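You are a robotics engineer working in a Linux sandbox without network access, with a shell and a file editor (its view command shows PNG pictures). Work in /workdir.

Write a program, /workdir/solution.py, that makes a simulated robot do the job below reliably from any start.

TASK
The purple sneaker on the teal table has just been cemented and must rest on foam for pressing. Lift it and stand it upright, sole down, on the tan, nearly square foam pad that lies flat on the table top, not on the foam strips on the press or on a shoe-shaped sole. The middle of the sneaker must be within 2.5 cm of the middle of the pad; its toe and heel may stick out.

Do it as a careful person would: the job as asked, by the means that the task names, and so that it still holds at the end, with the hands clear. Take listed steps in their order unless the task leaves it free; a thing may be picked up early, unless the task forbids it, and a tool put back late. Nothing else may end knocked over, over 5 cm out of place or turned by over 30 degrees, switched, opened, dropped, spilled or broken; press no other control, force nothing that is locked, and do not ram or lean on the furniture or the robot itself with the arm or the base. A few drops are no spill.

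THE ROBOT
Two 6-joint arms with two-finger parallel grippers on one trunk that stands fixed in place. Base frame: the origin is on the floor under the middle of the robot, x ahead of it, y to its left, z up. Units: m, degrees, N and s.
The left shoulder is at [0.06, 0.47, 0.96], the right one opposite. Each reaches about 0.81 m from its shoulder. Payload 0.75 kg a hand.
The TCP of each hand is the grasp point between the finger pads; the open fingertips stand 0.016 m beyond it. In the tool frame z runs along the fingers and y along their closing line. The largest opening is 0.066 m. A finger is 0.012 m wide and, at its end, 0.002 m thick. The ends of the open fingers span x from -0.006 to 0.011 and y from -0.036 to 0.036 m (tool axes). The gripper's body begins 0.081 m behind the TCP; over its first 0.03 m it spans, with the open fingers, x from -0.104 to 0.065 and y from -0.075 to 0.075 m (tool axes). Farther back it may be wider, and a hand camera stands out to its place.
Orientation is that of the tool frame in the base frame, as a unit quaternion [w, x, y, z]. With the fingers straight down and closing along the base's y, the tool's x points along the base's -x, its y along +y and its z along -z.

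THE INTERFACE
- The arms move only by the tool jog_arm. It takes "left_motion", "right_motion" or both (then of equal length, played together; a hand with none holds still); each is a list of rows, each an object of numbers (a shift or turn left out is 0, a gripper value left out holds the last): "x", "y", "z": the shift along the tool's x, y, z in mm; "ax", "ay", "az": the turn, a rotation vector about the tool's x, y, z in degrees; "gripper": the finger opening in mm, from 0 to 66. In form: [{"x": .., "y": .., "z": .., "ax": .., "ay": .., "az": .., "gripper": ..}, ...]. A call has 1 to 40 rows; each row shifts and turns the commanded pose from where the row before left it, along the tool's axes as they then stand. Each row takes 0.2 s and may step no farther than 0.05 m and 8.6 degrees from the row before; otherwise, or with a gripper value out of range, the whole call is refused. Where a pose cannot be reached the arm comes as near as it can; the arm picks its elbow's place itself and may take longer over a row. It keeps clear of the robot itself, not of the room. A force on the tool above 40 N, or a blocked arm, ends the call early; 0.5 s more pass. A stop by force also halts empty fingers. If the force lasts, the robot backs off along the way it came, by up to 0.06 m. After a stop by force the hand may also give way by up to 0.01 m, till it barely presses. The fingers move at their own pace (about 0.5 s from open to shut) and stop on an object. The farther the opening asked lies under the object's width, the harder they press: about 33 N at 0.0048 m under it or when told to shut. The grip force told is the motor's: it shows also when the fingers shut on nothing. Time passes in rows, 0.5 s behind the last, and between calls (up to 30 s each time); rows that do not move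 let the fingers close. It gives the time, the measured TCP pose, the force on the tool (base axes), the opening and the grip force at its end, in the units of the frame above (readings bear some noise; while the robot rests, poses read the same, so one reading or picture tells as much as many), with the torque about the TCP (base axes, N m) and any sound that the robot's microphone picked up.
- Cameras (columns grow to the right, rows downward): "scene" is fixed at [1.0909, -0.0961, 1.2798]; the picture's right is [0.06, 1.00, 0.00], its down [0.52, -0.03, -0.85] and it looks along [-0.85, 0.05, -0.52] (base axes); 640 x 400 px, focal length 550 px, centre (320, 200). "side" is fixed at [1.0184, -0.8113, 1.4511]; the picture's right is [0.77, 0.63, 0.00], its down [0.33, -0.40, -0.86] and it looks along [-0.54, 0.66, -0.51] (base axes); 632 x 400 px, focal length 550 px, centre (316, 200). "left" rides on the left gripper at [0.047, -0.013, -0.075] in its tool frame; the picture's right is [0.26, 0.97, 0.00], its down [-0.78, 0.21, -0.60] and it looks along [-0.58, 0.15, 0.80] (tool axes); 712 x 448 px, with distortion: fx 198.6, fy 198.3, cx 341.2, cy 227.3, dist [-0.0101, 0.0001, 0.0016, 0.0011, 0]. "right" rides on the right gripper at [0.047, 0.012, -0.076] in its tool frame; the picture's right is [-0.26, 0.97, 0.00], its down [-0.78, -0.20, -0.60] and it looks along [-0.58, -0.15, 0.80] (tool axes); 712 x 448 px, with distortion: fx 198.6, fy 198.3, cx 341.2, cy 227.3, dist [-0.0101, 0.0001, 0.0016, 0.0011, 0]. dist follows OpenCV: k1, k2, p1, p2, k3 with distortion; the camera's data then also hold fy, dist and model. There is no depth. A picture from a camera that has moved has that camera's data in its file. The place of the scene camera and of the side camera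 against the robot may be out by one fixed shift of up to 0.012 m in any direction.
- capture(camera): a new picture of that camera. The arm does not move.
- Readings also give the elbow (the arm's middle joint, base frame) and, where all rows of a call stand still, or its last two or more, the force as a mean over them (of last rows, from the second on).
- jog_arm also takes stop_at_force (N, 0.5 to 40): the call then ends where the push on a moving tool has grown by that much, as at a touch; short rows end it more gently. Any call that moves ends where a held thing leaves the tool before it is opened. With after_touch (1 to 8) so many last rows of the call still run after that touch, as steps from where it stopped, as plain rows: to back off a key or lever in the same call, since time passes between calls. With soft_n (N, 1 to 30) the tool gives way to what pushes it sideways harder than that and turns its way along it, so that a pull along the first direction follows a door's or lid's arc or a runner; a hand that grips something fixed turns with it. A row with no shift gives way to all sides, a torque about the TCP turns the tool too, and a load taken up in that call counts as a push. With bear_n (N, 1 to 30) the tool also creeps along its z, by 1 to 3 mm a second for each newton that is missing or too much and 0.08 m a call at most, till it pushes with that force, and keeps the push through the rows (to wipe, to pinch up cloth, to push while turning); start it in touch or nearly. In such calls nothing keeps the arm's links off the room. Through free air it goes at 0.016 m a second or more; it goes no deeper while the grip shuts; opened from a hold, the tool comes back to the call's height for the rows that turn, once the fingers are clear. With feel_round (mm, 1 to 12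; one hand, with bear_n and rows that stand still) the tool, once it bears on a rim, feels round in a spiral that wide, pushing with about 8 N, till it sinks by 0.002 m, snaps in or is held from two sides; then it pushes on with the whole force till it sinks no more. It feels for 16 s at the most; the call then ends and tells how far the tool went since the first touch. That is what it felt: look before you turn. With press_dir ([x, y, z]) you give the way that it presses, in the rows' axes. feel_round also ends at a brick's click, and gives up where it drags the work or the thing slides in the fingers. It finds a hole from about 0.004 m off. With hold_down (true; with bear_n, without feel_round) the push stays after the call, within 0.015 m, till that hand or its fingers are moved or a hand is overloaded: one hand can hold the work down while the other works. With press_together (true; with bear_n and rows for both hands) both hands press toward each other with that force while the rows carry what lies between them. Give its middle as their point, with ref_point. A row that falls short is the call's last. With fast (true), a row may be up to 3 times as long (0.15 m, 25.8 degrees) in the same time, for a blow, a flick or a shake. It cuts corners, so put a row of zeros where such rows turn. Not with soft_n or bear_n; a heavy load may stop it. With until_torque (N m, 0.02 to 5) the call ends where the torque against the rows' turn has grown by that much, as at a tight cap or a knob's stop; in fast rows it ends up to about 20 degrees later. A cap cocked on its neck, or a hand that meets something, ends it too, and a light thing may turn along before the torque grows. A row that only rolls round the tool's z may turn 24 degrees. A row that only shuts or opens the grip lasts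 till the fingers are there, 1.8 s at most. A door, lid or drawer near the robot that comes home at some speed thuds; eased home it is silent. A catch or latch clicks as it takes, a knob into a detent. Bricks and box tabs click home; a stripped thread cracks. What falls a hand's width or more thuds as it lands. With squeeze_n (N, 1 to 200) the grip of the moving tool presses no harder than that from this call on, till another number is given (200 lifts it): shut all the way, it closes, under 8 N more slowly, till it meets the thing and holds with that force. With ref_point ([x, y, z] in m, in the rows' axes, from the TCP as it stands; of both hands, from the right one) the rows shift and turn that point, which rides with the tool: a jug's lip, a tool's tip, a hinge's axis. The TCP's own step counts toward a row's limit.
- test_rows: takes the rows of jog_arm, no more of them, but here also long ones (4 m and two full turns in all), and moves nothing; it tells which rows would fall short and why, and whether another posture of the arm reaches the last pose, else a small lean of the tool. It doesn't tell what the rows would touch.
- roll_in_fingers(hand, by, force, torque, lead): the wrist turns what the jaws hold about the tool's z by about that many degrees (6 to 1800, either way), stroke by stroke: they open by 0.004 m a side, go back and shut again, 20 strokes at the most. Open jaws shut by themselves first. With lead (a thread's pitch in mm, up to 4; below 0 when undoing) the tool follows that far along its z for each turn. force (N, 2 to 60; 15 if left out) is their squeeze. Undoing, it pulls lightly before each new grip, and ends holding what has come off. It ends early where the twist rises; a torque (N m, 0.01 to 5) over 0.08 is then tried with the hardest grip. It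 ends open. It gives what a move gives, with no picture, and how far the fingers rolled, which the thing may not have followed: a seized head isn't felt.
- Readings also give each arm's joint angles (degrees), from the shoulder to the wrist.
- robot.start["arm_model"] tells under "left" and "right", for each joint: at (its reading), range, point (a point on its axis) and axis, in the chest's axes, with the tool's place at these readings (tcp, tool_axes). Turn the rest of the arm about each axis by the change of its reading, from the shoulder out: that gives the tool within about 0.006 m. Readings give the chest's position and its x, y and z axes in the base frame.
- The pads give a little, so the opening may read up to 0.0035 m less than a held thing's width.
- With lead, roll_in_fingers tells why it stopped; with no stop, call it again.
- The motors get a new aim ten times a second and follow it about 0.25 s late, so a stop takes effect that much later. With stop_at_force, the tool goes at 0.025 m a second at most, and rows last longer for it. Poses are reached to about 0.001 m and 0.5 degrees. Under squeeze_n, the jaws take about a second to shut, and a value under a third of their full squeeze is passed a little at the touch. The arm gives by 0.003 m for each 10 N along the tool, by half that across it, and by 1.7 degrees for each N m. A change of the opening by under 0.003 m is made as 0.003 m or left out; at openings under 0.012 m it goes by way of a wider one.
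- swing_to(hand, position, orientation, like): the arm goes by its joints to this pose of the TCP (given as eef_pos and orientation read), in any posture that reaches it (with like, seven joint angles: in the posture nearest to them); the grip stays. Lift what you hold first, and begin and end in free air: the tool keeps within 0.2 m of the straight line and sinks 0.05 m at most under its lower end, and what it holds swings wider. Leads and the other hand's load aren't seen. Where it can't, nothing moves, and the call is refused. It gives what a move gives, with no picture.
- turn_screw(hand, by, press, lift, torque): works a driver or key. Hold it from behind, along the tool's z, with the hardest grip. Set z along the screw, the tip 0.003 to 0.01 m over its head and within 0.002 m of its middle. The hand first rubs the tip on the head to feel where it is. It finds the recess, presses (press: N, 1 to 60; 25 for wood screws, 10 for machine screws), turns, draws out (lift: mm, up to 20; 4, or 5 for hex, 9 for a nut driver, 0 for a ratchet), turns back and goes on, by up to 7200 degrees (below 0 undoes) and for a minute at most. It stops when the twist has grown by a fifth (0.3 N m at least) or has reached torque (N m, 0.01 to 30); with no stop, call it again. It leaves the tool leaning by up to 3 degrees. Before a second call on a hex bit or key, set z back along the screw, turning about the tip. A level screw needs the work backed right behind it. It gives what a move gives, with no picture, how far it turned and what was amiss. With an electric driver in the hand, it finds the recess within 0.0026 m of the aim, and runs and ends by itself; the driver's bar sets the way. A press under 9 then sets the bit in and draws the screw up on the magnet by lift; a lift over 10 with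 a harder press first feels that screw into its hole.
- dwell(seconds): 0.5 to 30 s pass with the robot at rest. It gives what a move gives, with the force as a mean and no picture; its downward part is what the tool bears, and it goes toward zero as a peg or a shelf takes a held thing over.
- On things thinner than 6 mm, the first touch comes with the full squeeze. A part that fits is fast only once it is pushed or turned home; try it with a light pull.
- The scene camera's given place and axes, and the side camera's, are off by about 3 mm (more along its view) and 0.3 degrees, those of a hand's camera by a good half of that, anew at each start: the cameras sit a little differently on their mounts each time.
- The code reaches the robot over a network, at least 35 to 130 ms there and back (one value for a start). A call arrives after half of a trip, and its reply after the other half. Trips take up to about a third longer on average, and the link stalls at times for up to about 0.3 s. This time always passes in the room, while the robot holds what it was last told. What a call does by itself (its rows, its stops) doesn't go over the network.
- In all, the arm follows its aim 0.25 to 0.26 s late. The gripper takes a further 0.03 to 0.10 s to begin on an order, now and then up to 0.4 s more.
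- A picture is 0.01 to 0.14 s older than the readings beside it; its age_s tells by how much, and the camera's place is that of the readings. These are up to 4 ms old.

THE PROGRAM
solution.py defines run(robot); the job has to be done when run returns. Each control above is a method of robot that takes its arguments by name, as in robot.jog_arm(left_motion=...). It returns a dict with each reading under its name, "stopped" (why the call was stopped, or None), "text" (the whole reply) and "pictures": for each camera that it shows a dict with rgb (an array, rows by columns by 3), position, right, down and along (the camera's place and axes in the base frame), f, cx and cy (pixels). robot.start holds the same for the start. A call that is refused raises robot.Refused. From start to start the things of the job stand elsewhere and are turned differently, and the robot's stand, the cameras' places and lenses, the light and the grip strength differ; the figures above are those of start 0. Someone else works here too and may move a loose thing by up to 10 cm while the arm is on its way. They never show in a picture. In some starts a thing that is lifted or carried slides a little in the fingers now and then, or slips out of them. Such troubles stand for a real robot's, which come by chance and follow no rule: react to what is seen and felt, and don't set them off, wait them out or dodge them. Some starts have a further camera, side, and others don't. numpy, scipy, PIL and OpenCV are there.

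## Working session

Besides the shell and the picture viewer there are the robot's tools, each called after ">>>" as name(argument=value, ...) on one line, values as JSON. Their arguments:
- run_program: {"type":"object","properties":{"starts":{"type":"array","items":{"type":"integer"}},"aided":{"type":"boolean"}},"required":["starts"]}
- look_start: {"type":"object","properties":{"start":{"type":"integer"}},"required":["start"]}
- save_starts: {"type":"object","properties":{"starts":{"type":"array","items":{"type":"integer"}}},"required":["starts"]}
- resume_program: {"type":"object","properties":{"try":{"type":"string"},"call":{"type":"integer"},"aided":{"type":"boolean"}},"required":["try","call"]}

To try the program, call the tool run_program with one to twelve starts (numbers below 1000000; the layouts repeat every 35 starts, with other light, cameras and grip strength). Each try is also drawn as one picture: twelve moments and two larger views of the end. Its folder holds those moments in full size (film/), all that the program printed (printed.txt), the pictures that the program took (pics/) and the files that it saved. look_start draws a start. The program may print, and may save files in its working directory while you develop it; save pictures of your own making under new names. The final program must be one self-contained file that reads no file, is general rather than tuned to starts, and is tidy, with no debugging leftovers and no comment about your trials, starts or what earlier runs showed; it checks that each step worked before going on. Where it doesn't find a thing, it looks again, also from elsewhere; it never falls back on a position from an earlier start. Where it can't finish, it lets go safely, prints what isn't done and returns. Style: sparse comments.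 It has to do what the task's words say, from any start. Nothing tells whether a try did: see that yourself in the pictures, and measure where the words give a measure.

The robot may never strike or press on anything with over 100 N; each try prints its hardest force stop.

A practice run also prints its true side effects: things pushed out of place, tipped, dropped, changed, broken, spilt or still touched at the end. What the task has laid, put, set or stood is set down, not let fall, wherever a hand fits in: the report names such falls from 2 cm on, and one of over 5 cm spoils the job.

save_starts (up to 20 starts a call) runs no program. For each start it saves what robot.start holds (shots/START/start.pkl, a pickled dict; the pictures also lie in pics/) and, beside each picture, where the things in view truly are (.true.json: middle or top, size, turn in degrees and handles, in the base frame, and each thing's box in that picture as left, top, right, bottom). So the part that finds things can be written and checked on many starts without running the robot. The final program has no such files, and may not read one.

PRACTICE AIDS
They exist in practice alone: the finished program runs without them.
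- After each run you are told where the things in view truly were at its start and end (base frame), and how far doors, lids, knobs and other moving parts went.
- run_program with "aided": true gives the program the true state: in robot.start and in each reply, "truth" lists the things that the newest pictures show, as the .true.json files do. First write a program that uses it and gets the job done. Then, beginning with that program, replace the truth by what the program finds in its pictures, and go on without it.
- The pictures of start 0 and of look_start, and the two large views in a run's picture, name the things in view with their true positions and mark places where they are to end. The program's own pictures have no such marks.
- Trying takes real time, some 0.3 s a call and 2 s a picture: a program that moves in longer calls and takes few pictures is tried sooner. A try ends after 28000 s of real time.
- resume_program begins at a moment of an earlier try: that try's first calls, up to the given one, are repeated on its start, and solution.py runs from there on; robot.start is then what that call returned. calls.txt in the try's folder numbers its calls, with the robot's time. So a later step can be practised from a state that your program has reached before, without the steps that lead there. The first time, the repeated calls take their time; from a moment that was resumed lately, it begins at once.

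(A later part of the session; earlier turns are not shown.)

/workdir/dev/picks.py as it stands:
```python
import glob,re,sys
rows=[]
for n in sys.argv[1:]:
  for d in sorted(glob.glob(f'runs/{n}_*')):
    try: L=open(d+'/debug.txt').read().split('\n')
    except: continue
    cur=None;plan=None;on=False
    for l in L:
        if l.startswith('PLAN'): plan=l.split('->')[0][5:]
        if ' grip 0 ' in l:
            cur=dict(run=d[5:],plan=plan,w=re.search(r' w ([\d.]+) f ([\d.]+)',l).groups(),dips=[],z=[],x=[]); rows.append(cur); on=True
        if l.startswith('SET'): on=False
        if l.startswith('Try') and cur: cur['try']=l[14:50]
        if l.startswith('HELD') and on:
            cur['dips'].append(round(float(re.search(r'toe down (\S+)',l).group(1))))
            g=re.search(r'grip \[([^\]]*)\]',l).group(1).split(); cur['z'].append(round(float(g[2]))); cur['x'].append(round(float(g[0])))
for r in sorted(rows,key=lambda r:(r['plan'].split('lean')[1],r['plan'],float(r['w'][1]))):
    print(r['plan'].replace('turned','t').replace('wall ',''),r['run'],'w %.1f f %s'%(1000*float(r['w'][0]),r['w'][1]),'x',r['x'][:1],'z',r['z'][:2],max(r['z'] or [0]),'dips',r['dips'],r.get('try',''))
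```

>>> run_program(starts=[91,103,71,78,82,94,73,88,89,93,96,102])

```text
start 91: the program ran to its end; ended at 135 s after 119 calls; force stops 0; side effects: none; picture: runs/020_start91/film.png
truly, at the start (base frame, m): freshly cemented purple sneaker middle [0.307, -0.27, 0.759], turned 90.0 degrees; foam pad middle [0.371, 0.193, 0.716], turned 93.0 degrees; hammer middle [0.515, -0.19, 0.724], turned -92.0 degrees; sponge middle [0.6, 0.025, 0.726]; rubber stamp middle [0.605, -0.285, 0.749], turned -180.0 degrees; index card middle [0.608, -0.15, 0.711], turned -90.0 degrees; black rubber sole middle [0.644, 0.21, 0.714], turned -90.0 degrees; ink pad middle [0.54, -0.405, 0.718], turned -90.0 degrees; small spray bottle trigger middle [0.525, -0.521, 0.89], turned to -0.0 degrees (shut 0.0, open 20.0); brown soleless shoe middle [0.751, 0.22, 0.75], turned -89.0 degrees; small spray bottle middle [0.535, -0.55, 0.822], turned -70.0 degrees; plastic cup middle [0.685, -0.435, 0.77], turned 90.0 degrees
truly, at the end (base frame, m): freshly cemented purple sneaker middle [0.371, 0.187, 0.771], turned 103.0 degrees; foam pad middle [0.37, 0.193, 0.716], turned 94.0 degrees; small spray bottle trigger middle [0.525, -0.521, 0.89], turned to -0.0 degrees (shut 0.0, open 20.0); hammer middle [0.515, -0.19, 0.724], turned -92.0 degrees; ink pad middle [0.54, -0.405, 0.718], turned -90.0 degrees; rubber stamp middle [0.605, -0.285, 0.749], turned -180.0 degrees; tin lid middle [0.58, 0.45, 0.76], turned -100.0 degrees; cement tin middle [0.58, 0.45, 0.736], turned -100.0 degrees; small spray bottle middle [0.535, -0.55, 0.822], turned -70.0 degrees; index card middle [0.608, -0.15, 0.711], turned -90.0 degrees
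truly, parts that move: small spray bottle trigger turns from 0 (shut) to 20 (open) degrees: -0 at the start, -0 to -0 on the way, -0 at the end
PLAN right wall 0.028 turned False lean 20 -> [300. 140.] yaw 90 final False cost 0.8
PLAN right wall 0.028 turned False lean 20 -> [320. 140.] yaw 94 final False cost 0.0
PLAN left wall 0.028 turned True lean 11 -> [371.8 189.4] yaw 95 final True cost 0.2
PLAN left wall 0.028 turned True lean 11 -> [369.3 188.9] yaw 101 final True cost 0.0
Done: the sneaker stands on the pad, 6 mm from its middle.

start 103: the program ran to its end; ended at 128 s after 114 calls; force stops 0; side effects: none; picture: runs/020_start103/film.png
truly, at the start (base frame, m): freshly cemented purple sneaker middle [0.371, -0.228, 0.759], turned 90.0 degrees; foam pad middle [0.411, 0.174, 0.716], turned -96.0 degrees; sponge middle [0.6, -0.025, 0.726]; hammer middle [0.515, -0.24, 0.724], turned -92.0 degrees; black rubber sole middle [0.644, 0.16, 0.714], turned -90.0 degrees; index card middle [0.608, -0.2, 0.711], turned -90.0 degrees; rubber stamp middle [0.605, -0.335, 0.749], turned -180.0 degrees; tin lid middle [0.58, 0.4, 0.76], turned -100.0 degrees
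truly, at the end (base frame, m): freshly cemented purple sneaker middle [0.407, 0.173, 0.771], turned 102.0 degrees; foam pad middle [0.41, 0.175, 0.716], turned -95.0 degrees; hammer middle [0.515, -0.24, 0.724], turned -92.0 degrees; small spray bottle trigger middle [0.525, -0.571, 0.89], turned to -0.0 degrees (shut 0.0, open 20.0); tin lid middle [0.58, 0.4, 0.76], turned -100.0 degrees; cement tin middle [0.58, 0.4, 0.736], turned -100.0 degrees; rubber stamp middle [0.605, -0.335, 0.749], turned -180.0 degrees; ink pad middle [0.54, -0.455, 0.718], turned -90.0 degrees; nail brush middle [0.515, 0.505, 0.727], turned 170.0 degrees; index card middle [0.608, -0.2, 0.711], turned -90.0 degrees
truly, parts that move: small spray bottle trigger turns from 0 (shut) to 20 (open) degrees: -0 at the start, -0 to -0 on the way, -0 at the end
PLAN right wall 0.028 turned False lean 20 -> [340. 120.] yaw 90 final False cost 0.8
PLAN right wall 0.028 turned False lean 20 -> [340. 120.] yaw 94 final False cost 0.0
PLAN left wall 0.028 turned True lean 11 -> [408.6 172.5] yaw 96 final True cost 0.2
PLAN left wall 0.028 turned True lean 11 -> [405.5 173.2] yaw 101 final True cost 0.0
Done: the sneaker stands on the pad, 3 mm from its middle.

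start 71: the program ran to its end; ended at 128 s after 114 calls; force stops 0; side effects: none; picture: runs/020_start71/film.png
truly, at the start (base frame, m): freshly cemented purple sneaker middle [0.282, -0.037, 0.759], turned 90.0 degrees; foam pad middle [0.449, 0.259, 0.716], turned -93.0 degrees; hammer middle [0.515, -0.14, 0.724], turned -92.0 degrees; index card middle [0.608, -0.1, 0.711], turned -90.0 degrees; sponge middle [0.6, 0.075, 0.726]; tin lid middle [0.58, 0.5, 0.76], turned -100.0 degrees; rubber stamp middle [0.605, -0.235, 0.749], turned -180.0 degrees; cement tin middle [0.58, 0.5, 0.736], turned -100.0 degrees; black rubber sole middle [0.644, 0.26, 0.714], turned -90.0 degrees; ink pad middle [0.54, -0.355, 0.718], turned -90.0 degrees; nail brush middle [0.515, 0.605, 0.727], turned 170.0 degrees
truly, at the end (base frame, m): freshly cemented purple sneaker middle [0.448, 0.257, 0.771], turned 97.0 degrees; foam pad middle [0.449, 0.259, 0.716], turned -93.0 degrees; small spray bottle trigger middle [0.525, -0.471, 0.89], turned to -0.0 degrees (shut 0.0, open 20.0); hammer middle [0.515, -0.14, 0.724], turned -92.0 degrees; ink pad middle [0.54, -0.355, 0.718], turned -90.0 degrees; small spray bottle middle [0.535, -0.5, 0.822], turned -70.0 degrees; rubber stamp middle [0.605, -0.235, 0.749], turned -180.0 degrees; tin lid middle [0.58, 0.5, 0.76], turned -100.0 degrees
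truly, parts that move: small spray bottle trigger turns from 0 (shut) to 20 (open) degrees: -0 at the start, -0 to -0 on the way, -0 at the end
PLAN right wall -0.033 turned False lean 11 -> [300.  40.] yaw 90 final False cost 0.4
PLAN right wall -0.033 turned False lean 11 -> [300.  40.] yaw 92 final False cost 0.0
PLAN left wall 0.028 turned True lean 4 -> [445.  266.2] yaw 92 final True cost 0.8
PLAN left wall 0.028 turned True lean 4 -> [445.1 265.5] yaw 97 final True cost 0.0
Done: the sneaker stands on the pad, 2 mm from its middle.

start 78: the program ran to its end; ended at 125 s after 114 calls; force stops 0; side effects: none; picture: runs/020_start78/film.png
truly, at the start (base frame, m): freshly cemented purple sneaker middle [0.381, -0.152, 0.759], turned 90.0 degrees; foam pad middle [0.346, 0.228, 0.716], turned 34.0 degrees; hammer middle [0.515, -0.19, 0.724], turned -92.0 degrees; index card middle [0.608, -0.15, 0.711], turned -90.0 degrees; rubber stamp middle [0.605, -0.285, 0.749], turned -180.0 degrees; tin lid middle [0.58, 0.45, 0.76], turned -100.0 degrees; sponge middle [0.6, 0.025, 0.726]; cement tin middle [0.58, 0.45, 0.736], turned -100.0 degrees; ink pad middle [0.54, -0.405, 0.718], turned -90.0 degrees; black rubber sole middle [0.644, 0.21, 0.714], turned -90.0 degrees; small spray bottle trigger middle [0.525, -0.521, 0.89], turned to -0.0 degrees (shut 0.0, open 20.0); nail brush middle [0.515, 0.555, 0.727], turned 170.0 degrees; brown soleless shoe middle [0.751, 0.22, 0.75], turned -89.0 degrees
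truly, at the end (base frame, m): freshly cemented purple sneaker middle [0.347, 0.231, 0.771], turned 66.0 degrees; foam pad middle [0.346, 0.228, 0.716], turned 34.0 degrees; small spray bottle trigger middle [0.525, -0.521, 0.89], turned to -0.0 degrees (shut 0.0, open 20.0); hammer middle [0.515, -0.19, 0.724], turned -92.0 degrees; ink pad middle [0.54, -0.405, 0.718], turned -90.0 degrees; rubber stamp middle [0.605, -0.285, 0.749], turned -180.0 degrees; tin lid middle [0.58, 0.45, 0.76], turned -100.0 degrees; small spray bottle middle [0.535, -0.55, 0.822], turned -70.0 degrees; cement tin middle [0.58, 0.45, 0.736], turned -100.0 degrees; index card middle [0.608, -0.15, 0.711], turned -90.0 degrees
truly, parts that move: small spray bottle trigger turns from 0 (shut) to 20 (open) degrees: -0 at the start, -0 to -0 on the way, -0 at the end
PLAN right wall 0.028 turned False lean 11 -> [400.  40.] yaw 45 final False cost 0.0
PLAN right wall 0.028 turned False lean 11 -> [380.  20.] yaw 50 final False cost 0.0
PLAN left wall 0.028 turned True lean 4 -> [346.1 229.1] yaw 61 final True cost 2.1
PLAN left wall 0.028 turned True lean 4 -> [346.1 229.4] yaw 65 final True cost 0.0
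Done: the sneaker stands on the pad, 2 mm from its middle.

start 82: the program ran to its end; ended at 121 s after 111 calls; force stops 0; side effects: none; picture: runs/020_start82/film.png
truly, at the start (base frame, m): freshly cemented purple sneaker middle [0.338, -0.144, 0.759], turned 90.0 degrees; foam pad middle [0.33, 0.108, 0.716], turned -90.0 degrees; hammer middle [0.565, -0.29, 0.724], turned -92.0 degrees; sponge middle [0.65, -0.075, 0.726]; index card middle [0.658, -0.25, 0.711], turned -90.0 degrees; rubber stamp middle [0.655, -0.385, 0.749], turned -180.0 degrees
truly, at the end (base frame, m): freshly cemented purple sneaker middle [0.334, 0.108, 0.771], turned 93.0 degrees; foam pad middle [0.33, 0.109, 0.716], turned -90.0 degrees; hammer middle [0.565, -0.29, 0.724], turned -92.0 degrees; tin lid middle [0.63, 0.35, 0.76], turned -100.0 degrees; nail brush middle [0.565, 0.455, 0.727], turned 170.0 degrees; cement tin middle [0.63, 0.35, 0.736], turned -100.0 degrees
PLAN right wall 0.028 turned False lean 20 -> [334.1 113.1] yaw 90 final True cost 0.8
PLAN right wall 0.028 turned False lean 20 -> [335.4 113.8] yaw 86 final True cost 0.0
Trying again: the sneaker has slid in the fingers
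PLAN left wall 0.028 turned True lean 4 -> [335.7 114.4] yaw 88 final True cost 0.8
PLAN left wall 0.028 turned True lean 4 -> [333.1 114.8] yaw 91 final True cost 0.0
Done: the sneaker stands on the pad, 5 mm from its middle.

start 94: the program ran to its end; ended at 134 s after 126 calls; force stops 0; side effects: none; picture: runs/020_start94/film.png
truly, at the start (base frame, m): freshly cemented purple sneaker middle [0.369, -0.3, 0.759], turned 90.0 degrees; foam pad middle [0.453, 0.248, 0.716], turned 72.0 degrees; hammer middle [0.515, -0.19, 0.724], turned -92.0 degrees; sponge middle [0.6, 0.025, 0.726]; black rubber sole middle [0.644, 0.21, 0.714], turned -90.0 degrees; rubber stamp middle [0.605, -0.285, 0.749], turned -180.0 degrees; index card middle [0.608, -0.15, 0.711], turned -90.0 degrees; ink pad middle [0.54, -0.405, 0.718], turned -90.0 degrees; small spray bottle trigger middle [0.525, -0.521, 0.89], turned to -0.0 degrees (shut 0.0, open 20.0); tin lid middle [0.58, 0.45, 0.76], turned -100.0 degrees; cement tin middle [0.58, 0.45, 0.736], turned -100.0 degrees; brown soleless shoe middle [0.751, 0.22, 0.75], turned -89.0 degrees; small spray bottle middle [0.535, -0.55, 0.822], turned -70.0 degrees; plastic cup middle [0.685, -0.435, 0.77], turned 90.0 degrees
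truly, at the end (base frame, m): freshly cemented purple sneaker middle [0.454, 0.24, 0.771], turned 101.0 degrees; foam pad middle [0.453, 0.248, 0.716], turned 72.0 degrees; small spray bottle trigger middle [0.525, -0.521, 0.89], turned to -0.0 degrees (shut 0.0, open 20.0); hammer middle [0.515, -0.19, 0.724], turned -92.0 degrees; ink pad middle [0.54, -0.405, 0.718], turned -90.0 degrees; rubber stamp middle [0.605, -0.285, 0.749], turned -180.0 degrees; tin lid middle [0.58, 0.45, 0.76], turned -100.0 degrees; small spray bottle middle [0.535, -0.55, 0.822], turned -70.0 degrees; cement tin middle [0.58, 0.45, 0.736], turned -100.0 degrees; index card middle [0.608, -0.15, 0.711], turned -90.0 degrees
truly, parts that move: small spray bottle trigger turns from 0 (shut) to 20 (open) degrees: -0 at the start, -0 to -0 on the way, -0 at the end
PLAN right wall 0.028 turned False lean 11 -> [300.  40.] yaw 90 final False cost 0.1
PLAN right wall 0.028 turned False lean 11 -> [320.  40.] yaw 90 final False cost 0.0
PLAN right wall 0.028 turned False lean 11 -> [320.  40.] yaw 95 final False cost 0.0
PLAN left wall 0.028 turned True lean 4 -> [455.7 246.5] yaw 96 final True cost 1.2
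PLAN left wall 0.028 turned True lean 4 -> [455.5 246.6] yaw 101 final True cost 0.0
Done: the sneaker stands on the pad, 9 mm from its middle.

start 73: the program ran to its end; ended at 204 s after 194 calls; force stops 0; side effects: none; picture: runs/020_start73/film.png
truly, at the start (base frame, m): freshly cemented purple sneaker middle [0.282, -0.228, 0.759], turned 90.0 degrees; foam pad middle [0.325, 0.299, 0.716], turned 151.0 degrees; hammer middle [0.515, -0.14, 0.724], turned -92.0 degrees; sponge middle [0.6, 0.075, 0.726]; rubber stamp middle [0.605, -0.235, 0.749], turned -180.0 degrees; index card middle [0.608, -0.1, 0.711], turned -90.0 degrees; small spray bottle trigger middle [0.525, -0.471, 0.89], turned to -0.0 degrees (shut 0.0, open 20.0); black rubber sole middle [0.644, 0.26, 0.714], turned -90.0 degrees; ink pad middle [0.54, -0.355, 0.718], turned -90.0 degrees; tin lid middle [0.58, 0.5, 0.76], turned -100.0 degrees
truly, at the end (base frame, m): freshly cemented purple sneaker middle [0.324, 0.313, 0.771], turned 96.0 degrees; foam pad middle [0.326, 0.318, 0.716], turned 150.0 degrees; small spray bottle trigger middle [0.525, -0.471, 0.89], turned to -0.0 degrees (shut 0.0, open 20.0); hammer middle [0.515, -0.14, 0.724], turned -92.0 degrees; ink pad middle [0.54, -0.355, 0.718], turned -90.0 degrees; small spray bottle middle [0.535, -0.5, 0.822], turned -70.0 degrees; rubber stamp middle [0.605, -0.235, 0.749], turned -180.0 degrees; tin lid middle [0.58, 0.5, 0.76], turned -100.0 degrees
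truly, parts that move: small spray bottle trigger turns from 0 (shut) to 20 (open) degrees: -0 at the start, -0 to -0 on the way, -0 at the end
PLAN right wall -0.033 turned False lean 11 -> [300.  20.] yaw 90 final False cost 0.4
PLAN right wall -0.033 turned False lean 11 -> [300.  20.] yaw 92 final False cost 0.0
PLAN left wall 0.028 turned True lean 4 -> [322.2 295.5] yaw 92 final True cost 0.9
PLAN left wall 0.028 turned True lean 4 -> [322.8 297.1] yaw 97 final True cost 0.0
Trying again: the sneaker has slid in the fingers
PLAN left wall 0.028 turned True lean 11 -> [324.4 310.9] yaw 99 final True cost 0.2
PLAN left wall 0.028 turned True lean 11 -> [323.5 311.3] yaw 103 final True cost 0.0
Trying again: the sneaker slipped out of the fingers
PLAN left wall -0.033 turned True lean 11 -> [323.1 313.1] yaw 100 final True cost 0.6
PLAN left wall -0.033 turned True lean 11 -> [323.2 313.6] yaw 99 final True cost 0.0
Done: the sneaker stands on the pad, 5 mm from its middle.

start 88: the program ran to its end; ended at 211 s after 187 calls; force stops 0; side effects: none; picture: runs/020_start88/film.png
truly, at the start (base frame, m): freshly cemented purple sneaker middle [0.343, -0.237, 0.759], turned 90.0 degrees; foam pad middle [0.262, 0.203, 0.716], turned -69.0 degrees; sponge middle [0.55, 0.075, 0.726]; hammer middle [0.465, -0.14, 0.724], turned -92.0 degrees; black rubber sole middle [0.594, 0.26, 0.714], turned -90.0 degrees; rubber stamp middle [0.555, -0.235, 0.749], turned -180.0 degrees; index card middle [0.558, -0.1, 0.711], turned -90.0 degrees; ink pad middle [0.49, -0.355, 0.718], turned -90.0 degrees; brown soleless shoe middle [0.701, 0.27, 0.75], turned -89.0 degrees; tin lid middle [0.53, 0.5, 0.76], turned -100.0 degrees; cement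 tin middle [0.53, 0.5, 0.736], turned -100.0 degrees; small spray bottle middle [0.485, -0.5, 0.822], turned -70.0 degrees
truly, at the end (base frame, m): freshly cemented purple sneaker middle [0.253, 0.202, 0.771], turned 80.0 degrees; foam pad middle [0.257, 0.211, 0.716], turned -68.0 degrees; small spray bottle trigger middle [0.475, -0.471, 0.89], turned to -0.0 degrees (shut 0.0, open 20.0); hammer middle [0.465, -0.14, 0.724], turned -92.0 degrees; ink pad middle [0.49, -0.355, 0.718], turned -90.0 degrees; rubber stamp middle [0.555, -0.235, 0.749], turned -180.0 degrees; small spray bottle middle [0.485, -0.5, 0.822], turned -70.0 degrees; tin lid middle [0.53, 0.5, 0.76], turned -100.0 degrees; black rubber sole middle [0.594, 0.26, 0.714], turned -90.0 degrees; cement tin middle [0.53, 0.5, 0.736], turned -100.0 degrees; plastic cup middle [0.635, -0.385, 0.77], turned 90.0 degrees; sponge middle [0.55, 0.075, 0.726]; index card middle [0.558, -0.1, 0.711], turned -90.0 degrees
truly, parts that move: small spray bottle trigger turns from 0 (shut) to 20 (open) degrees: -0 at the start, -0 to -0 on the way, -0 at the end
PLAN right wall 0.028 turned False lean 11 -> [320.  20.] yaw 45 final False cost 0.0
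PLAN right wall 0.028 turned False lean 11 -> [340.  20.] yaw 50 final False cost 0.0
PLAN left wall -0.033 turned True lean 4 -> [260.5 197.4] yaw 80 final True cost 1.9
PLAN left wall -0.033 turned True lean 4 -> [260.3 195.8] yaw 81 final True cost 0.0
Trying again: the sneaker has slid in the fingers
PLAN left wall -0.033 turned True lean 4 -> [260.3 196.9] yaw 79 final True cost 3.3
PLAN left wall -0.033 turned True lean 4 -> [258.  198.7] yaw 81 final True cost 0.0
Trying again: the sneaker has slid in the fingers
PLAN left wall -0.033 turned True lean 4 -> [257.8 199.5] yaw 81 final True cost 3.2
PLAN left wall -0.033 turned True lean 4 -> [255.  202.4] yaw 82 final True cost 0.0
Done: the sneaker stands on the pad, 10 mm from its middle.

start 89: the program ran to its end; ended at 192 s after 182 calls; force stops 0; side effects: none; picture: runs/020_start89/film.png
truly, at the start (base frame, m): freshly cemented purple sneaker middle [0.282, -0.115, 0.759], turned 90.0 degrees; foam pad middle [0.333, 0.299, 0.716], turned -86.0 degrees; tin lid middle [0.53, 0.45, 0.76], turned -100.0 degrees; cement tin middle [0.53, 0.45, 0.736], turned -100.0 degrees; sponge middle [0.55, 0.025, 0.726]; nail brush middle [0.465, 0.555, 0.727], turned 170.0 degrees; black rubber sole middle [0.594, 0.21, 0.714], turned -90.0 degrees; index card middle [0.558, -0.15, 0.711], turned -90.0 degrees; hammer middle [0.465, -0.19, 0.724], turned -92.0 degrees; sanding block middle [0.575, 0.555, 0.723], turned 90.0 degrees; brown soleless shoe middle [0.701, 0.22, 0.75], turned -89.0 degrees; glue brush middle [0.49, 0.677, 0.802], turned 91.0 degrees; rubber stamp middle [0.555, -0.285, 0.749], turned -180.0 degrees; brush pot middle [0.49, 0.65, 0.755], turned 90.0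 degrees; brown rubber sole middle [0.681, 0.52, 0.714], turned -90.0 degrees
truly, at the end (base frame, m): freshly cemented purple sneaker middle [0.321, 0.297, 0.771], turned 84.0 degrees; foam pad middle [0.333, 0.299, 0.716], turned -86.0 degrees; small spray bottle trigger middle [0.475, -0.521, 0.89], turned to -0.0 degrees (shut 0.0, open 20.0); hammer middle [0.465, -0.19, 0.724], turned -92.0 degrees; rubber stamp middle [0.555, -0.285, 0.749], turned -180.0 degrees; ink pad middle [0.49, -0.405, 0.718], turned -90.0 degrees; tin lid middle [0.53, 0.45, 0.76], turned -100.0 degrees; small spray bottle middle [0.485, -0.55, 0.822], turned -70.0 degrees; cement tin middle [0.53, 0.45, 0.736], turned -100.0 degrees; index card middle [0.558, -0.15, 0.711], turned -90.0 degrees; black rubber sole middle [0.594, 0.21, 0.714], turned -90.0 degrees; plastic cup middle [0.635, -0.435, 0.77], turned 90.0 degrees; nail brush middle [0.465, 0.555, 0.727], turned 170.0 degrees
truly, parts that move: small spray bottle trigger turns from 0 (shut) to 20 (open) degrees: -0 at the start, -0 to -0 on the way, -0 at the end
PLAN right wall -0.033 turned False lean 11 -> [300.  60.] yaw 75 final False cost 0.4
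PLAN right wall -0.033 turned False lean 11 -> [300.  60.] yaw 76 final False cost 0.0
PLAN left wall 0.028 turned True lean 11 -> [325.4 303.9] yaw 76 final True cost 0.7
PLAN left wall 0.028 turned True lean 11 -> [325.5 301.7] yaw 82 final True cost 0.0
Trying again: the sneaker has slid in the fingers
PLAN left wall -0.033 turned True lean 11 -> [325.7 301.1] yaw 83 final True cost 1.1
PLAN left wall -0.033 turned True lean 11 -> [325.6 300.7] yaw 84 final True cost 0.0
Trying again: the sneaker has slid in the fingers
PLAN left wall -0.033 turned True lean 4 -> [325.6 300.3] yaw 84 final True cost 1.2
PLAN left wall -0.033 turned True lean 4 -> [325.7 300.3] yaw 85 final True cost 0.0
Done: the sneaker stands on the pad, 9 mm from its middle.

start 93: the program ran to its end; ended at 199 s after 173 calls; force stops 0; side effects: none; picture: runs/020_start93/film.png
truly, at the start (base frame, m): freshly cemented purple sneaker middle [0.344, -0.338, 0.759], turned 90.0 degrees; foam pad middle [0.299, 0.255, 0.716], turned -171.0 degrees; hammer middle [0.465, -0.24, 0.724], turned -92.0 degrees; index card middle [0.558, -0.2, 0.711], turned -90.0 degrees; rubber stamp middle [0.555, -0.335, 0.749], turned -180.0 degrees; sponge middle [0.55, -0.025, 0.726]; black rubber sole middle [0.594, 0.16, 0.714], turned -90.0 degrees; ink pad middle [0.49, -0.455, 0.718], turned -90.0 degrees; small spray bottle trigger middle [0.475, -0.571, 0.89], turned to -0.0 degrees (shut 0.0, open 20.0); tin lid middle [0.53, 0.4, 0.76], turned -100.0 degrees; cement tin middle [0.53, 0.4, 0.736], turned -100.0 degrees
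truly, at the end (base frame, m): freshly cemented purple sneaker middle [0.293, 0.254, 0.771], turned 81.0 degrees; foam pad middle [0.298, 0.255, 0.716], turned -171.0 degrees; hammer middle [0.465, -0.24, 0.724], turned -92.0 degrees; small spray bottle trigger middle [0.475, -0.571, 0.89], turned to -0.0 degrees (shut 0.0, open 20.0); tin lid middle [0.53, 0.4, 0.76], turned -100.0 degrees; rubber stamp middle [0.555, -0.335, 0.749], turned -180.0 degrees; cement tin middle [0.53, 0.4, 0.736], turned -100.0 degrees; ink pad middle [0.49, -0.455, 0.718], turned -90.0 degrees; index card middle [0.558, -0.2, 0.711], turned -90.0 degrees; nail brush middle [0.465, 0.505, 0.727], turned 170.0 degrees; black rubber sole middle [0.594, 0.16, 0.714], turned -90.0 degrees; small spray bottle middle [0.485, -0.6, 0.822], turned -70.0 degrees
truly, parts that move: small spray bottle trigger turns from 0 (shut) to 20 (open) degrees: -0 at the start, -0 to -0 on the way, -0 at the end
PLAN right wall 0.028 turned False lean 11 -> [340.  40.] yaw 45 final False cost 0.2
Trying again: the sneaker wasn't seen under the hand
PLAN right wall -0.033 turned False lean 11 -> [360.  40.] yaw 49 final False cost 0.8
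PLAN right wall -0.033 turned False lean 11 -> [320.  20.] yaw 50 final False cost 0.0
PLAN left wall 0.028 turned True lean 11 -> [299.6 253.3] yaw 82 final True cost 0.8
PLAN left wall 0.028 turned True lean 11 -> [299.3 251.1] yaw 77 final True cost 0.0
Trying again: the sneaker has slid in the fingers
PLAN left wall 0.028 turned True lean 4 -> [298.2 251.4] yaw 88 final True cost 1.1
PLAN left wall 0.028 turned True lean 4 -> [298.4 250.7] yaw 81 final True cost 0.0
Done: the sneaker stands on the pad, 4 mm from its middle.

start 96: the program ran to its end; ended at 121 s after 111 calls; force stops 0; side effects: none; picture: runs/020_start96/film.png
truly, at the start (base frame, m): freshly cemented purple sneaker middle [0.252, -0.095, 0.759], turned 90.0 degrees; foam pad middle [0.283, 0.29, 0.716], turned -97.0 degrees; sponge middle [0.6, 0.075, 0.726]; tin lid middle [0.58, 0.5, 0.76], turned -100.0 degrees; hammer middle [0.515, -0.14, 0.724], turned -92.0 degrees; cement tin middle [0.58, 0.5, 0.736], turned -100.0 degrees; index card middle [0.608, -0.1, 0.711], turned -90.0 degrees; nail brush middle [0.515, 0.605, 0.727], turned 170.0 degrees; black rubber sole middle [0.644, 0.26, 0.714], turned -90.0 degrees; rubber stamp middle [0.605, -0.235, 0.749], turned -180.0 degrees
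truly, at the end (base frame, m): freshly cemented purple sneaker middle [0.286, 0.289, 0.771], turned 96.0 degrees; foam pad middle [0.283, 0.29, 0.716], turned -97.0 degrees; small spray bottle trigger middle [0.525, -0.471, 0.89], turned to -0.0 degrees (shut 0.0, open 20.0); hammer middle [0.515, -0.14, 0.724], turned -92.0 degrees; ink pad middle [0.54, -0.355, 0.718], turned -90.0 degrees; small spray bottle middle [0.535, -0.5, 0.822], turned -70.0 degrees; rubber stamp middle [0.605, -0.235, 0.749], turned -180.0 degrees; tin lid middle [0.58, 0.5, 0.76], turned -100.0 degrees
truly, parts that move: small spray bottle trigger turns from 0 (shut) to 20 (open) degrees: -0 at the start, -0 to -0 on the way, -0 at the end
PLAN right wall -0.033 turned False lean 11 -> [320.  40.] yaw 90 final False cost 0.4
PLAN right wall -0.033 turned False lean 11 -> [320.  40.] yaw 91 final False cost 0.0
PLAN left wall 0.028 turned True lean 4 -> [287.6 288.4] yaw 92 final True cost 1.1
PLAN left wall 0.028 turned True lean 4 -> [286.6 286.5] yaw 96 final True cost 0.0
Done: the sneaker stands on the pad, 5 mm from its middle.

start 102: the program ran to its end; ended at 154 s after 133 calls; force stops 0; side effects: none; picture: runs/020_start102/film.png
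truly, at the start (base frame, m): freshly cemented purple sneaker middle [0.297, -0.2, 0.759], turned 90.0 degrees; foam pad middle [0.3, 0.207, 0.716], turned 154.0 degrees; sponge middle [0.6, 0.025, 0.726]; black rubber sole middle [0.644, 0.21, 0.714], turned -90.0 degrees; hammer middle [0.515, -0.19, 0.724], turned -92.0 degrees; index card middle [0.608, -0.15, 0.711], turned -90.0 degrees; tin lid middle [0.58, 0.45, 0.76], turned -100.0 degrees; rubber stamp middle [0.605, -0.285, 0.749], turned -180.0 degrees; cement tin middle [0.58, 0.45, 0.736], turned -100.0 degrees; brown soleless shoe middle [0.751, 0.22, 0.75], turned -89.0 degrees; ink pad middle [0.54, -0.405, 0.718], turned -90.0 degrees; small spray bottle trigger middle [0.525, -0.521, 0.89], turned to -0.0 degrees (shut 0.0, open 20.0)
truly, at the end (base frame, m): freshly cemented purple sneaker middle [0.299, 0.205, 0.771], turned 86.0 degrees; foam pad middle [0.3, 0.207, 0.716], turned 153.0 degrees; small spray bottle trigger middle [0.525, -0.521, 0.89], turned to -0.0 degrees (shut 0.0, open 20.0); hammer middle [0.515, -0.19, 0.724], turned -92.0 degrees; ink pad middle [0.54, -0.405, 0.718], turned -90.0 degrees; tin lid middle [0.58, 0.45, 0.76], turned -100.0 degrees; rubber stamp middle [0.605, -0.285, 0.749], turned -180.0 degrees; small spray bottle middle [0.535, -0.55, 0.822], turned -70.0 degrees; cement tin middle [0.58, 0.45, 0.736], turned -100.0 degrees
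truly, parts that move: small spray bottle trigger turns from 0 (shut) to 20 (open) degrees: -0 at the start, -0 to -0 on the way, -0 at the end
PLAN right wall 0.028 turned False lean 11 -> [400.  60.] yaw 60 final False cost 0.0
PLAN right wall 0.028 turned False lean 11 -> [400.  60.] yaw 49 final False cost 0.0
PLAN left wall 0.028 turned True lean 4 -> [304.  212.4] yaw 83 final True cost 1.1
PLAN left wall 0.028 turned True lean 4 -> [304.9 210.3] yaw 86 final True cost 0.0
Done: the sneaker stands on the pad, 2 mm from its middle.
```

```bash
cd /workdir; python3 dev/sum.py 020; python3 dev/picks.py 020; echo; grep -v "fuse pad" runs/020_start93/debug.txt | cut -c1-200 | sed -n 1,32p
```

```text
runs/020_start71 looks 20 unseen 0 maxerr pad -1 sn -1 tilt -1 rise -1 stops 0 short 0 grip 20.8 | [] Done d, 2 mm 
runs/020_start73 looks 34 unseen 0 maxerr pad -1 sn -1 tilt -1 rise -1 stops 5 short 0 grip 20.6 | ['the sneaker has slid in the fi', 'the sneaker slipped out of the'] Done d, 5 mm 
runs/020_start78 looks 20 unseen 0 maxerr pad -1 sn -1 tilt -1 rise -1 stops 1 short 0 grip 33.3 | [] Done d, 2 mm 
runs/020_start82 looks 19 unseen 0 maxerr pad -1 sn -1 tilt -1 rise -1 stops 1 short 0 grip 32.5 | ['the sneaker has slid in the fi'] Done d, 5 mm 
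runs/020_start88 looks 32 unseen 0 maxerr pad -1 sn -1 tilt -1 rise -1 stops 2 short 0 grip 33.0 | ['the sneaker has slid in the fi', 'the sneaker has slid in the fi'] Done , 10 mm 
runs/020_start89 looks 32 unseen 0 maxerr pad -1 sn -1 tilt -1 rise -1 stops 2 short 0 grip 21.5 | ['the sneaker has slid in the fi', 'the sneaker has slid in the fi'] Done d, 9 mm 
runs/020_start91 looks 21 unseen 0 maxerr pad -1 sn -1 tilt -1 rise -1 stops 1 short 0 grip 33.0 | [] Done d, 6 mm 
runs/020_start93 looks 30 unseen 1 maxerr pad -1 sn -1 tilt -1 rise -1 stops 2 short 0 grip 33.4 | ["the sneaker wasn't seen under ", 'the sneaker has slid in the fi'] Done d, 4 mm 
runs/020_start94 looks 22 unseen 0 maxerr pad -1 sn -1 tilt -1 rise -1 stops 1 short 0 grip 23.5 | [] Done d, 9 mm 
runs/020_start96 looks 20 unseen 0 maxerr pad -1 sn -1 tilt -1 rise -1 stops 1 short 0 grip 21.2 | [] Done d, 5 mm 
runs/020_start102 looks 25 unseen 6 maxerr pad -1 sn -1 tilt -1 rise -1 stops 1 short 0 grip 23.0 | [] Done d, 2 mm 
runs/020_start103 looks 20 unseen 0 maxerr pad -1 sn -1 tilt -1 rise -1 stops 2 short 0 grip 33.0 | [] Done d, 3 mm 
left -0.033 t True lean 11  020_start73 w 7.0 f 20.7 x [-38] z [51, 50] 53 dips [-4, 1, 3, 3, 2] 
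left -0.033 t True lean 11  020_start89 w 7.3 f 21.7 x [-40] z [49, 85] 85 dips [0, 0] the sneaker has slid in the fingers
left 0.028 t True lean 11  020_start73 w 6.9 f 21.1 x [-38] z [52, 76] 76 dips [-2, 2, 2, 4] the sneaker slipped out of the finge
left 0.028 t True lean 11  020_start89 w 6.3 f 21.4 x [-39] z [55, 88] 88 dips [-1, 2] the sneaker has slid in the fingers
left 0.028 t True lean 11  020_start91 w 7.0 f 32.7 x [-37] z [51, 50] 51 dips [0, 9, 9, 9] 
left 0.028 t True lean 11  020_start103 w 5.4 f 32.9 x [-38] z [52, 53] 53 dips [1, 2, 1, 1] 
left 0.028 t True lean 11  020_start93 w 6.8 f 33.1 x [-38] z [50, 44] 50 dips [1, 12] the sneaker has slid in the fingers
right -0.033 t False lean 11  020_start73 w 4.6 f 20.6 x [-34] z [50, 51] 52 dips [-1, 1, 1, 2] 
right -0.033 t False lean 11  020_start71 w 4.5 f 20.8 x [-38] z [50, 50] 50 dips [0, -1, 0] 
right -0.033 t False lean 11  020_start96 w 4.5 f 21.2 x [-35] z [49, 50] 52 dips [-1, 0, 8] 
right -0.033 t False lean 11  020_start89 w 4.9 f 21.5 x [-38] z [51, 51] 51 dips [0, 1, 1, 0] 
right -0.033 t False lean 11  020_start93 w 4.8 f 33.4 x [-35] z [51, 52] 52 dips [0, -1, 0, 0, 0] 
right 0.028 t False lean 11  020_start102 w 4.7 f 23.0 x [-34] z [50, 50] 50 dips [-1, 0, 1, 0, 1, 1] 
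right 0.028 t False lean 11  020_start94 w 4.7 f 23.5 x [-34] z [53, 53] 54 dips [-1, 0, 1, 1] 
right 0.028 t False lean 11  020_start88 w 4.3 f 33.0 x [-36] z [52, 50] 53 dips [-1, 0, 0, 3, 2] 
right 0.028 t False lean 11  020_start78 w 4.3 f 33.3 x [-37] z [50, 50] 50 dips [-1, 0, 0, -1] 
right 0.028 t False lean 20  020_start82 w 6.8 f 32.5 x [-35] z [54, 50] 54 dips [-1, 8, 8, 11, 10, 10, 11] the sneaker has slid in the fingers
right 0.028 t False lean 20  020_start103 w 4.8 f 33.0 x [-33] z [53, 53] 53 dips [-1, 0, 1, 1, 1, 1, 2] 
right 0.028 t False lean 20  020_start91 w 4.3 f 33.0 x [-35] z [50, 51] 52 dips [0, -1, -1, -1, -1, -1, -1, -1] 
left -0.033 t True lean 4  020_start89 w 4.6 f 21.8 x [-46] z [51, 50] 51 dips [0, -1, 1, 1, 1, 2, 1] 
left -0.033 t True lean 4  020_start88 w 4.2 f 32.9 x [-44] z [52, 55] 58 dips [-2, -1, 2, 2, 1] 
left -0.033 t True lean 4  020_start88 w 4.0 f 33.0 x [-45] z [52, 89] 89 dips [-1, -2] the sneaker has slid in the fingers
left -0.033 t True lean 4  020_start88 w 4.3 f 33.1 x [-47] z [52, 53] 77 dips [0, 4, 4] the sneaker has slid in the fingers
left 0.028 t True lean 4  020_start71 w 5.0 f 21.0 x [-47] z [51, 48] 51 dips [0, 2, 3, 3, 3, 4, 3, 3] 
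left 0.028 t True lean 4  020_start96 w 5.0 f 21.1 x [-45] z [52, 51] 52 dips [0, 2, 3, 3, 4, 3, 4, 3] 
left 0.028 t True lean 4  020_start73 w 5.3 f 21.2 x [-46] z [54, 51] 91 dips [-1, 3, 2, 0] the sneaker has slid in the fingers
left 0.028 t True lean 4  020_start94 w 5.2 f 22.3 x [-46] z [56, 55] 56 dips [0, 6, 6, 6, 5, 5, 10] 
left 0.028 t True lean 4  020_start102 w 4.9 f 22.9 x [-46] z [50, 49] 50 dips [0, 1, 2, 3, 3, 3, 3, 1, 3, 3] 
left 0.028 t True lean 4  020_start78 w 4.6 f 32.9 x [-48] z [50, 51] 52 dips [0, 1, 0, 0, 0, 0, 0] 
left 0.028 t True lean 4  020_start82 w 4.4 f 33.0 x [-47] z [49, 50] 51 dips [0, -1, 0] 
left 0.028 t True lean 4  020_start93 w 4.8 f 33.7 x [-47] z [48, 50] 51 dips [0, 0, 0, 1, 2, 2, 1] 

  t3.2 left rows 13   F [12.4, -6.7, 6.6] w 0.066 f 0.0  
     swing to [ 330.  270. 1040.] err [0.1 0.8 3.2] 1.0deg
  t6.0 right rows 11   F [12.4, 7.0, 3.6] w 0.066 f 0.0  
     swing to [ 330. -270. 1040.] err [0.3 0.4 0.5] 0.7deg
     fuse sneaker True {'scene': 0.97, 'right': 0.91, 'left': 0.95, 'side': 0.99} RESET
LOOK [True, True] | pad [301.6 255.7 713.5] yaw -170.4 tilt 0.3 | sneaker [ 348.4 -339.4  713.9] yaw 90.3 tilt 0.2
PLAN right wall 0.028 turned False lean 11 -> [340.  40.] yaw 45 final False cost 0.2
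  t13.5 left rows 6   F [14.7, -4.0, 2.9] w 0.066 f 0.0  
     swing to [ 348.  340. 1024.] err [-3.2  0.1  0. ] 0.2deg
  t19.1 right rows 25   F [0.5, 0.5, 5.3] w 0.066 f 0.1  
     swing to [ 331. -398.  913.] err [-0.1 -1.5 -1.8] 0.2deg
     fuse sneaker True {'scene': 0.95, 'right': 0.95, 'left': 0.83, 'side': 0.99} 
LOOK [True, True] | pad [300.3 254.5 713.8] yaw -170.3 tilt 0.6 | sneaker [ 347.6 -340.8  714.3] yaw 90.2 tilt 0.3
  t23.5 right rows 6   F [1.8, -0.4, 7.4] w 0.066 f 0.0  
     slide to [ 325. -386.  840.] err [-1.6  2.5  2.4] 0.4deg
     fuse sneaker False {'scene': 0.74, 'right': 0.92, 'left': 0.76, 'side': 0.72} RESET
LOOK [True, False] | pad [300.5 254.  714.2] yaw -170.3 tilt 0.6 | sneaker [ 347.6 -341.   714.7] yaw 90.2 tilt 0.3
Trying again: the sneaker wasn't seen under the hand
  t27.4 right rows 6   F [1.1, 2.1, -9.3] w 0.066 f 0.1  
     slide to [ 329. -397.  913.] err [ 2.1 -0.8  1.9] 0.6deg
  t29.2 left rows 6   F [-11.3, 6.6, -5.9] w 0.066 f 0.1  
     swing to [ 330.  270. 1040.] err [ 4.1 -0.  -2.2] 0.6deg
  t34.8 right rows 25   F [3.0, 0.9, -7.7] w 0.066 f 0.1  
     swing to [ 330. -270. 1040.] err [-0.6 -0.1 -0.1] 0.3deg
     fuse sneaker True {'scene': 0.88, 'right': 0.81, 'left': 0.91, 'side': 0.95} RESET
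LOOK [True, True] | pad [300.5 254.6 714.1] yaw -170.4 tilt 0.6 | sneaker [ 261.1 -369.5  714.8] yaw 94.0 tilt 0.2
PLAN right wall -0.033 turned False lean 11 -> [360.  40.] yaw 49 final False cost 0.8
  t38.6 left rows 5   F [12.6, -5.3, 2.8] w 0.066 f 0.1  
     swing to [ 300.  340. 1024.] err [-2.4 -0.2  2.5] 0.7deg
  t44.8 right rows 28   F [12.8, 2.1, -0.4] w 0.066 f 0.0  
     swing to [ 287. -426.  914.] err [-0.7 -1.  -1.2] 0.7deg
     fuse sneaker True {'scene': 0.89, 'right': 0.71, 'left': 0.78, 'side': 0.89} 
```

```bash
cd /workdir; for s in 73 88; do echo == $s; grep "^HELD\|^Try\|^PLAN\|^SET\|^LOOK \[" runs/020_start$s/debug.txt | cut -c1-170; done
```

```text
== 73
LOOK [True, True] | pad [324.3 295.2 713.5] yaw 150.9 tilt 0.6 | sneaker [ 283.5 -232.6  714.1] yaw 90.3 tilt 0.5
PLAN right wall -0.033 turned False lean 11 -> [300.  20.] yaw 90 final False cost 0.4
LOOK [True, True] | pad [322.7 295.3 712.2] yaw 150.9 tilt 0.8 | sneaker [ 282.7 -233.2  712.7] yaw 90.4 tilt 0.7
LOOK [True, True] | pad [322.2 295.2 711.3] yaw 151.0 tilt 0.9 | sneaker [ 282.5 -233.3  711.7] yaw 90.4 tilt 0.7
HELD 3 right grip [-34.1 -33.   50.5] toe down -0.7 roll 0.7 sag 1 low -0 w 0.0046 20.6
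HELD 4 right grip [-34.5 -33.   50.9] toe down 0.7 roll 0.9 sag -1 low 44 w 0.0045 21.1
PLAN right wall -0.033 turned False lean 11 -> [300.  20.] yaw 92 final False cost 0.0
HELD 5 right grip [-34.4 -33.   52.1] toe down 0.9 roll 1.3 sag -0 low 39 w 0.0045 21.4
HELD 6 right grip [-35.6 -33.   46.4] toe down 2.2 roll 0.7 sag 2 low 45 w 0.0045 21.2
SET DOWN grip [-35.6 -33.   46.4]
HELD 7 right grip [-36.4 -33.   46.5] toe down 0.4 roll 1.1 sag -0 low 6 w 0.0045 20.8
HELD 8 right grip [-36.2 -33.   46.1] toe down 0.3 roll -0.1 sag 0 low 6 w 0.0045 21.2
LOOK [True, True] | pad [322.2 295.5 712.4] yaw 150.8 tilt 0.7 | sneaker [297.9  26.6 712.3] yaw 92.2 tilt 0.3
PLAN left wall 0.028 turned True lean 4 -> [322.2 295.5] yaw 92 final True cost 0.9
LOOK [True, True] | pad [322.8 296.7 713.4] yaw 150.8 tilt 0.7 | sneaker [297.7  28.2 712.9] yaw 92.3 tilt 0.3
LOOK [True, True] | pad [322.7 296.7 713.7] yaw 150.8 tilt 0.7 | sneaker [297.6  28.2 713.1] yaw 92.3 tilt 0.3
HELD 12 left grip [-45.6  28.   53.8] toe down -0.6 roll -0.0 sag 0 low -3 w 0.0053 21.2
HELD 13 left grip [-45.5  28.   51.4] toe down 2.6 roll 1.5 sag 2 low 46 w 0.005 20.8
PLAN left wall 0.028 turned True lean 4 -> [322.8 297.1] yaw 97 final True cost 0.0
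HELD 14 left grip [-46.1  28.   51.5] toe down 1.9 roll 0.6 sag 2 low 41 w 0.005 21.5
HELD 15 left grip [-37.   28.   91.1] toe down -0.2 roll -5.9 sag 1 low 7 w 0.0058 21.0
Trying again: the sneaker has slid in the fingers
SET DOWN grip [-37.   28.   91.1]
HELD 16 left grip [-36.9  28.   92.3] toe down 1.6 roll -5.3 sag -0 low 10 w 0.0054 21.1
LOOK [True, True] | pad [324.4 310.9 713.7] yaw 150.3 tilt 0.3 | sneaker [308.  116.5 720.4] yaw 99.0 tilt 5.6
PLAN left wall 0.028 turned True lean 11 -> [324.4 310.9] yaw 99 final True cost 0.2
LOOK [True, True] | pad [324.5 310.3 714.5] yaw 150.3 tilt 0.4 | sneaker [308.1 115.8 721.4] yaw 99.1 tilt 5.6
LOOK [True, True] | pad [324.4 310.1 715.1] yaw 150.2 tilt 0.4 | sneaker [308.1 115.8 721.9] yaw 99.3 tilt 5.6
HELD 20 left grip [-38.4  28.   52.4] toe down -2.2 roll -7.3 sag 1 low -2 w 0.0069 21.1
HELD 21 left grip [-36.8  28.   75.5] toe down 2.5 roll 2.2 sag 4 low 18 w 0.009 0.2
PLAN left wall 0.028 turned True lean 11 -> [323.5 311.3] yaw 103 final True cost 0.0
HELD 22 left grip [-36.9  28.   75.3] toe down 2.0 roll 3.3 sag 3 low 39 w 0.0075 21.5
HELD 23 left grip [-38.3  28.   75.3] toe down 3.7 roll 2.8 sag 5 low 41 w 0.0075 20.7
Trying again: the sneaker slipped out of the fingers
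LOOK [True, True] | pad [323.1 313.1 714.9] yaw 149.6 tilt 0.4 | sneaker [297.7 172.5 724.9] yaw 100.1 tilt 5.3
PLAN left wall -0.033 turned True lean 11 -> [323.1 313.1] yaw 100 final True cost 0.6
LOOK [True, True] | pad [323.5 313.  714.5] yaw 149.7 tilt 0.5 | sneaker [297.9 172.2 724.4] yaw 100.1 tilt 5.1
LOOK [True, True] | pad [323.7 312.7 714.6] yaw 149.6 tilt 0.6 | sneaker [298.  172.  724.5] yaw 100.3 tilt 5.2
HELD 27 left grip [-38.1 -33.   51.4] toe down -4.4 roll -4.7 sag 1 low -0 w 0.007 20.7
HELD 28 left grip [-39.1 -33.   50.3] toe down 1.4 roll -2.6 sag 3 low 40 w 0.0062 21.0
PLAN left wall -0.033 turned True lean 11 -> [323.2 313.6] yaw 99 final True cost 0.0
HELD 29 left grip [-39.4 -33.   50.9] toe down 2.8 roll -4.6 sag 3 low 41 w 0.0062 21.3
HELD 30 left grip [-39.4 -33.   51.9] toe down 3.1 roll -2.9 sag 4 low 39 w 0.0062 20.7
HELD 31 left grip [-39.9 -33.   53.4] toe down 2.3 roll -2.1 sag 3 low 40 w 0.0062 20.9
SET DOWN grip [-39.9 -33.   53.4]
HELD 32 left grip [-40.2 -33.   51. ] toe down -0.5 roll -2.5 sag 1 low 13 w 0.0058 20.8
LOOK [True, True] | pad [322.8 314.7 713.9] yaw 149.7 tilt 0.5 | sneaker [322.6 310.  726.4] yaw 96.2 tilt 1.8
== 88
LOOK [True, True] | pad [260.6 198.4 713.3] yaw -68.6 tilt 0.6 | sneaker [ 343.  -244.5  713.5] yaw 90.2 tilt 0.3
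PLAN right wall 0.028 turned False lean 11 -> [320.  20.] yaw 45 final False cost 0.0
LOOK [True, True] | pad [260.6 198.9 711.4] yaw -68.7 tilt 0.8 | sneaker [ 342.8 -245.   711.1] yaw 90.1 tilt 0.4
LOOK [True, True] | pad [260.9 199.  711. ] yaw -68.7 tilt 0.9 | sneaker [ 342.8 -245.2  710.5] yaw 90.1 tilt 0.5
HELD 3 right grip [-36.4  28.   51.8] toe down -0.9 roll -1.9 sag 1 low -2 w 0.0043 33.0
HELD 4 right grip [-37.  28.  50.] toe down -0.0 roll -0.7 sag 0 low 47 w 0.0042 33.1
PLAN right wall 0.028 turned False lean 11 -> [340.  20.] yaw 50 final False cost 0.0
HELD 5 right grip [-39.9  28.   52.1] toe down -0.2 roll -0.1 sag 0 low 42 w 0.0042 33.0
HELD 6 right grip [-39.6  28.   51.9] toe down 3.0 roll 0.2 sag 4 low 40 w 0.004 32.7
HELD 7 right grip [-40.2  28.   52.9] toe down 2.4 roll -0.2 sag 3 low 40 w 0.004 33.5
SET DOWN grip [-40.2  28.   52.9]
HELD 8 right grip [-40.2  28.   50.6] toe down 1.3 roll 1.4 sag 2 low 4 w 0.0042 32.9
LOOK [True, True] | pad [260.5 197.4 713.4] yaw -68.6 tilt 1.0 | sneaker [342.5  21.1 714. ] yaw 50.3 tilt 0.3
PLAN left wall -0.033 turned True lean 4 -> [260.5 197.4] yaw 80 final True cost 1.9
LOOK [True, True] | pad [260.  196.5 714.1] yaw -68.7 tilt 0.9 | sneaker [341.5  20.9 714.5] yaw 50.3 tilt 0.3
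LOOK [True, True] | pad [260.1 196.  714.2] yaw -68.8 tilt 0.9 | sneaker [341.3  20.7 714.7] yaw 50.3 tilt 0.2
HELD 12 left grip [-46.6 -33.   52.4] toe down -0.3 roll -1.3 sag 0 low -0 w 0.0043 33.1
HELD 13 left grip [-46.7 -33.   52.7] toe down 4.0 roll -0.1 sag 7 low 37 w 0.0042 33.2
PLAN left wall -0.033 turned True lean 4 -> [260.3 195.8] yaw 81 final True cost 0.0
HELD 14 left grip [-42.8 -33.   77.2] toe down 4.0 roll 0.9 sag 6 low 15 w 0.0067 32.4
Trying again: the sneaker has slid in the fingers
SET DOWN grip [-42.8 -33.   77.2]
HELD 15 left grip [-42.4 -33.   75.9] toe down 2.8 roll 2.1 sag 3 low 10 w 0.0061 33.1
LOOK [True, True] | pad [260.3 196.9 714.4] yaw -68.4 tilt 0.9 | sneaker [315.1  56.5 722.5] yaw 58.5 tilt 7.8
PLAN left wall -0.033 turned True lean 4 -> [260.3 196.9] yaw 79 final True cost 3.3
LOOK [True, True] | pad [259.7 196.8 714.4] yaw -68.4 tilt 0.9 | sneaker [314.6  56.4 722.5] yaw 58.5 tilt 7.8
LOOK [True, True] | pad [259.3 196.5 714.4] yaw -68.4 tilt 0.9 | sneaker [314.4  56.3 722.5] yaw 58.5 tilt 7.8
HELD 19 left grip [-45.4 -33.   51.6] toe down -1.3 roll 8.2 sag 0 low 0 w 0.004 33.0
HELD 20 left grip [-38.  -33.   88.8] toe down -2.1 roll 2.4 sag 3 low 4 w 0.0083 0.6
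PLAN left wall -0.033 turned True lean 4 -> [258.  198.7] yaw 81 final True cost 0.0
Trying again: the sneaker has slid in the fingers
SET DOWN grip [-38.  -33.   88.8]
HELD 21 left grip [-36.7 -33.   89.9] toe down -1.4 roll 2.8 sag 2 low 4 w 0.005 33.0
LOOK [True, True] | pad [257.8 199.5 714.7] yaw -68.2 tilt 0.9 | sneaker [304.3  57.  723.4] yaw 60.9 tilt 7.4
PLAN left wall -0.033 turned True lean 4 -> [257.8 199.5] yaw 81 final True cost 3.2
LOOK [True, True] | pad [257.2 199.4 714.7] yaw -68.2 tilt 0.9 | sneaker [303.8  57.  723.3] yaw 60.9 tilt 7.5
LOOK [True, True] | pad [257.1 199.1 714.8] yaw -68.2 tilt 0.9 | sneaker [303.8  56.9 723.5] yaw 61.0 tilt 7.5
HELD 25 left grip [-43.9 -33.   52.4] toe down -1.6 roll 7.6 sag 0 low 2 w 0.0042 32.9
HELD 26 left grip [-42.5 -33.   55.4] toe down -0.7 roll 2.7 sag 1 low 41 w 0.004 33.0
PLAN left wall -0.033 turned True lean 4 -> [255.  202.4] yaw 82 final True cost 0.0
HELD 27 left grip [-44.2 -33.   54.8] toe down 2.2 roll 4.6 sag 2 low 43 w 0.004 33.7
HELD 28 left grip [-44.1 -33.   55.2] toe down 1.7 roll 3.4 sag 1 low 43 w 0.004 33.1
HELD 29 left grip [-44.4 -33.   58.2] toe down 0.8 roll 4.6 sag -1 low 43 w 0.004 32.5
SET DOWN grip [-44.4 -33.   58.2]
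HELD 30 left grip [-43.9 -33.   54.9] toe down 2.8 roll 2.8 sag 3 low 10 w 0.004 32.8
LOOK [True, True] | pad [253.8 204.6 714.8] yaw -67.9 tilt 0.9 | sneaker [250.2 195.4 727.5] yaw 80.1 tilt 0.9
```

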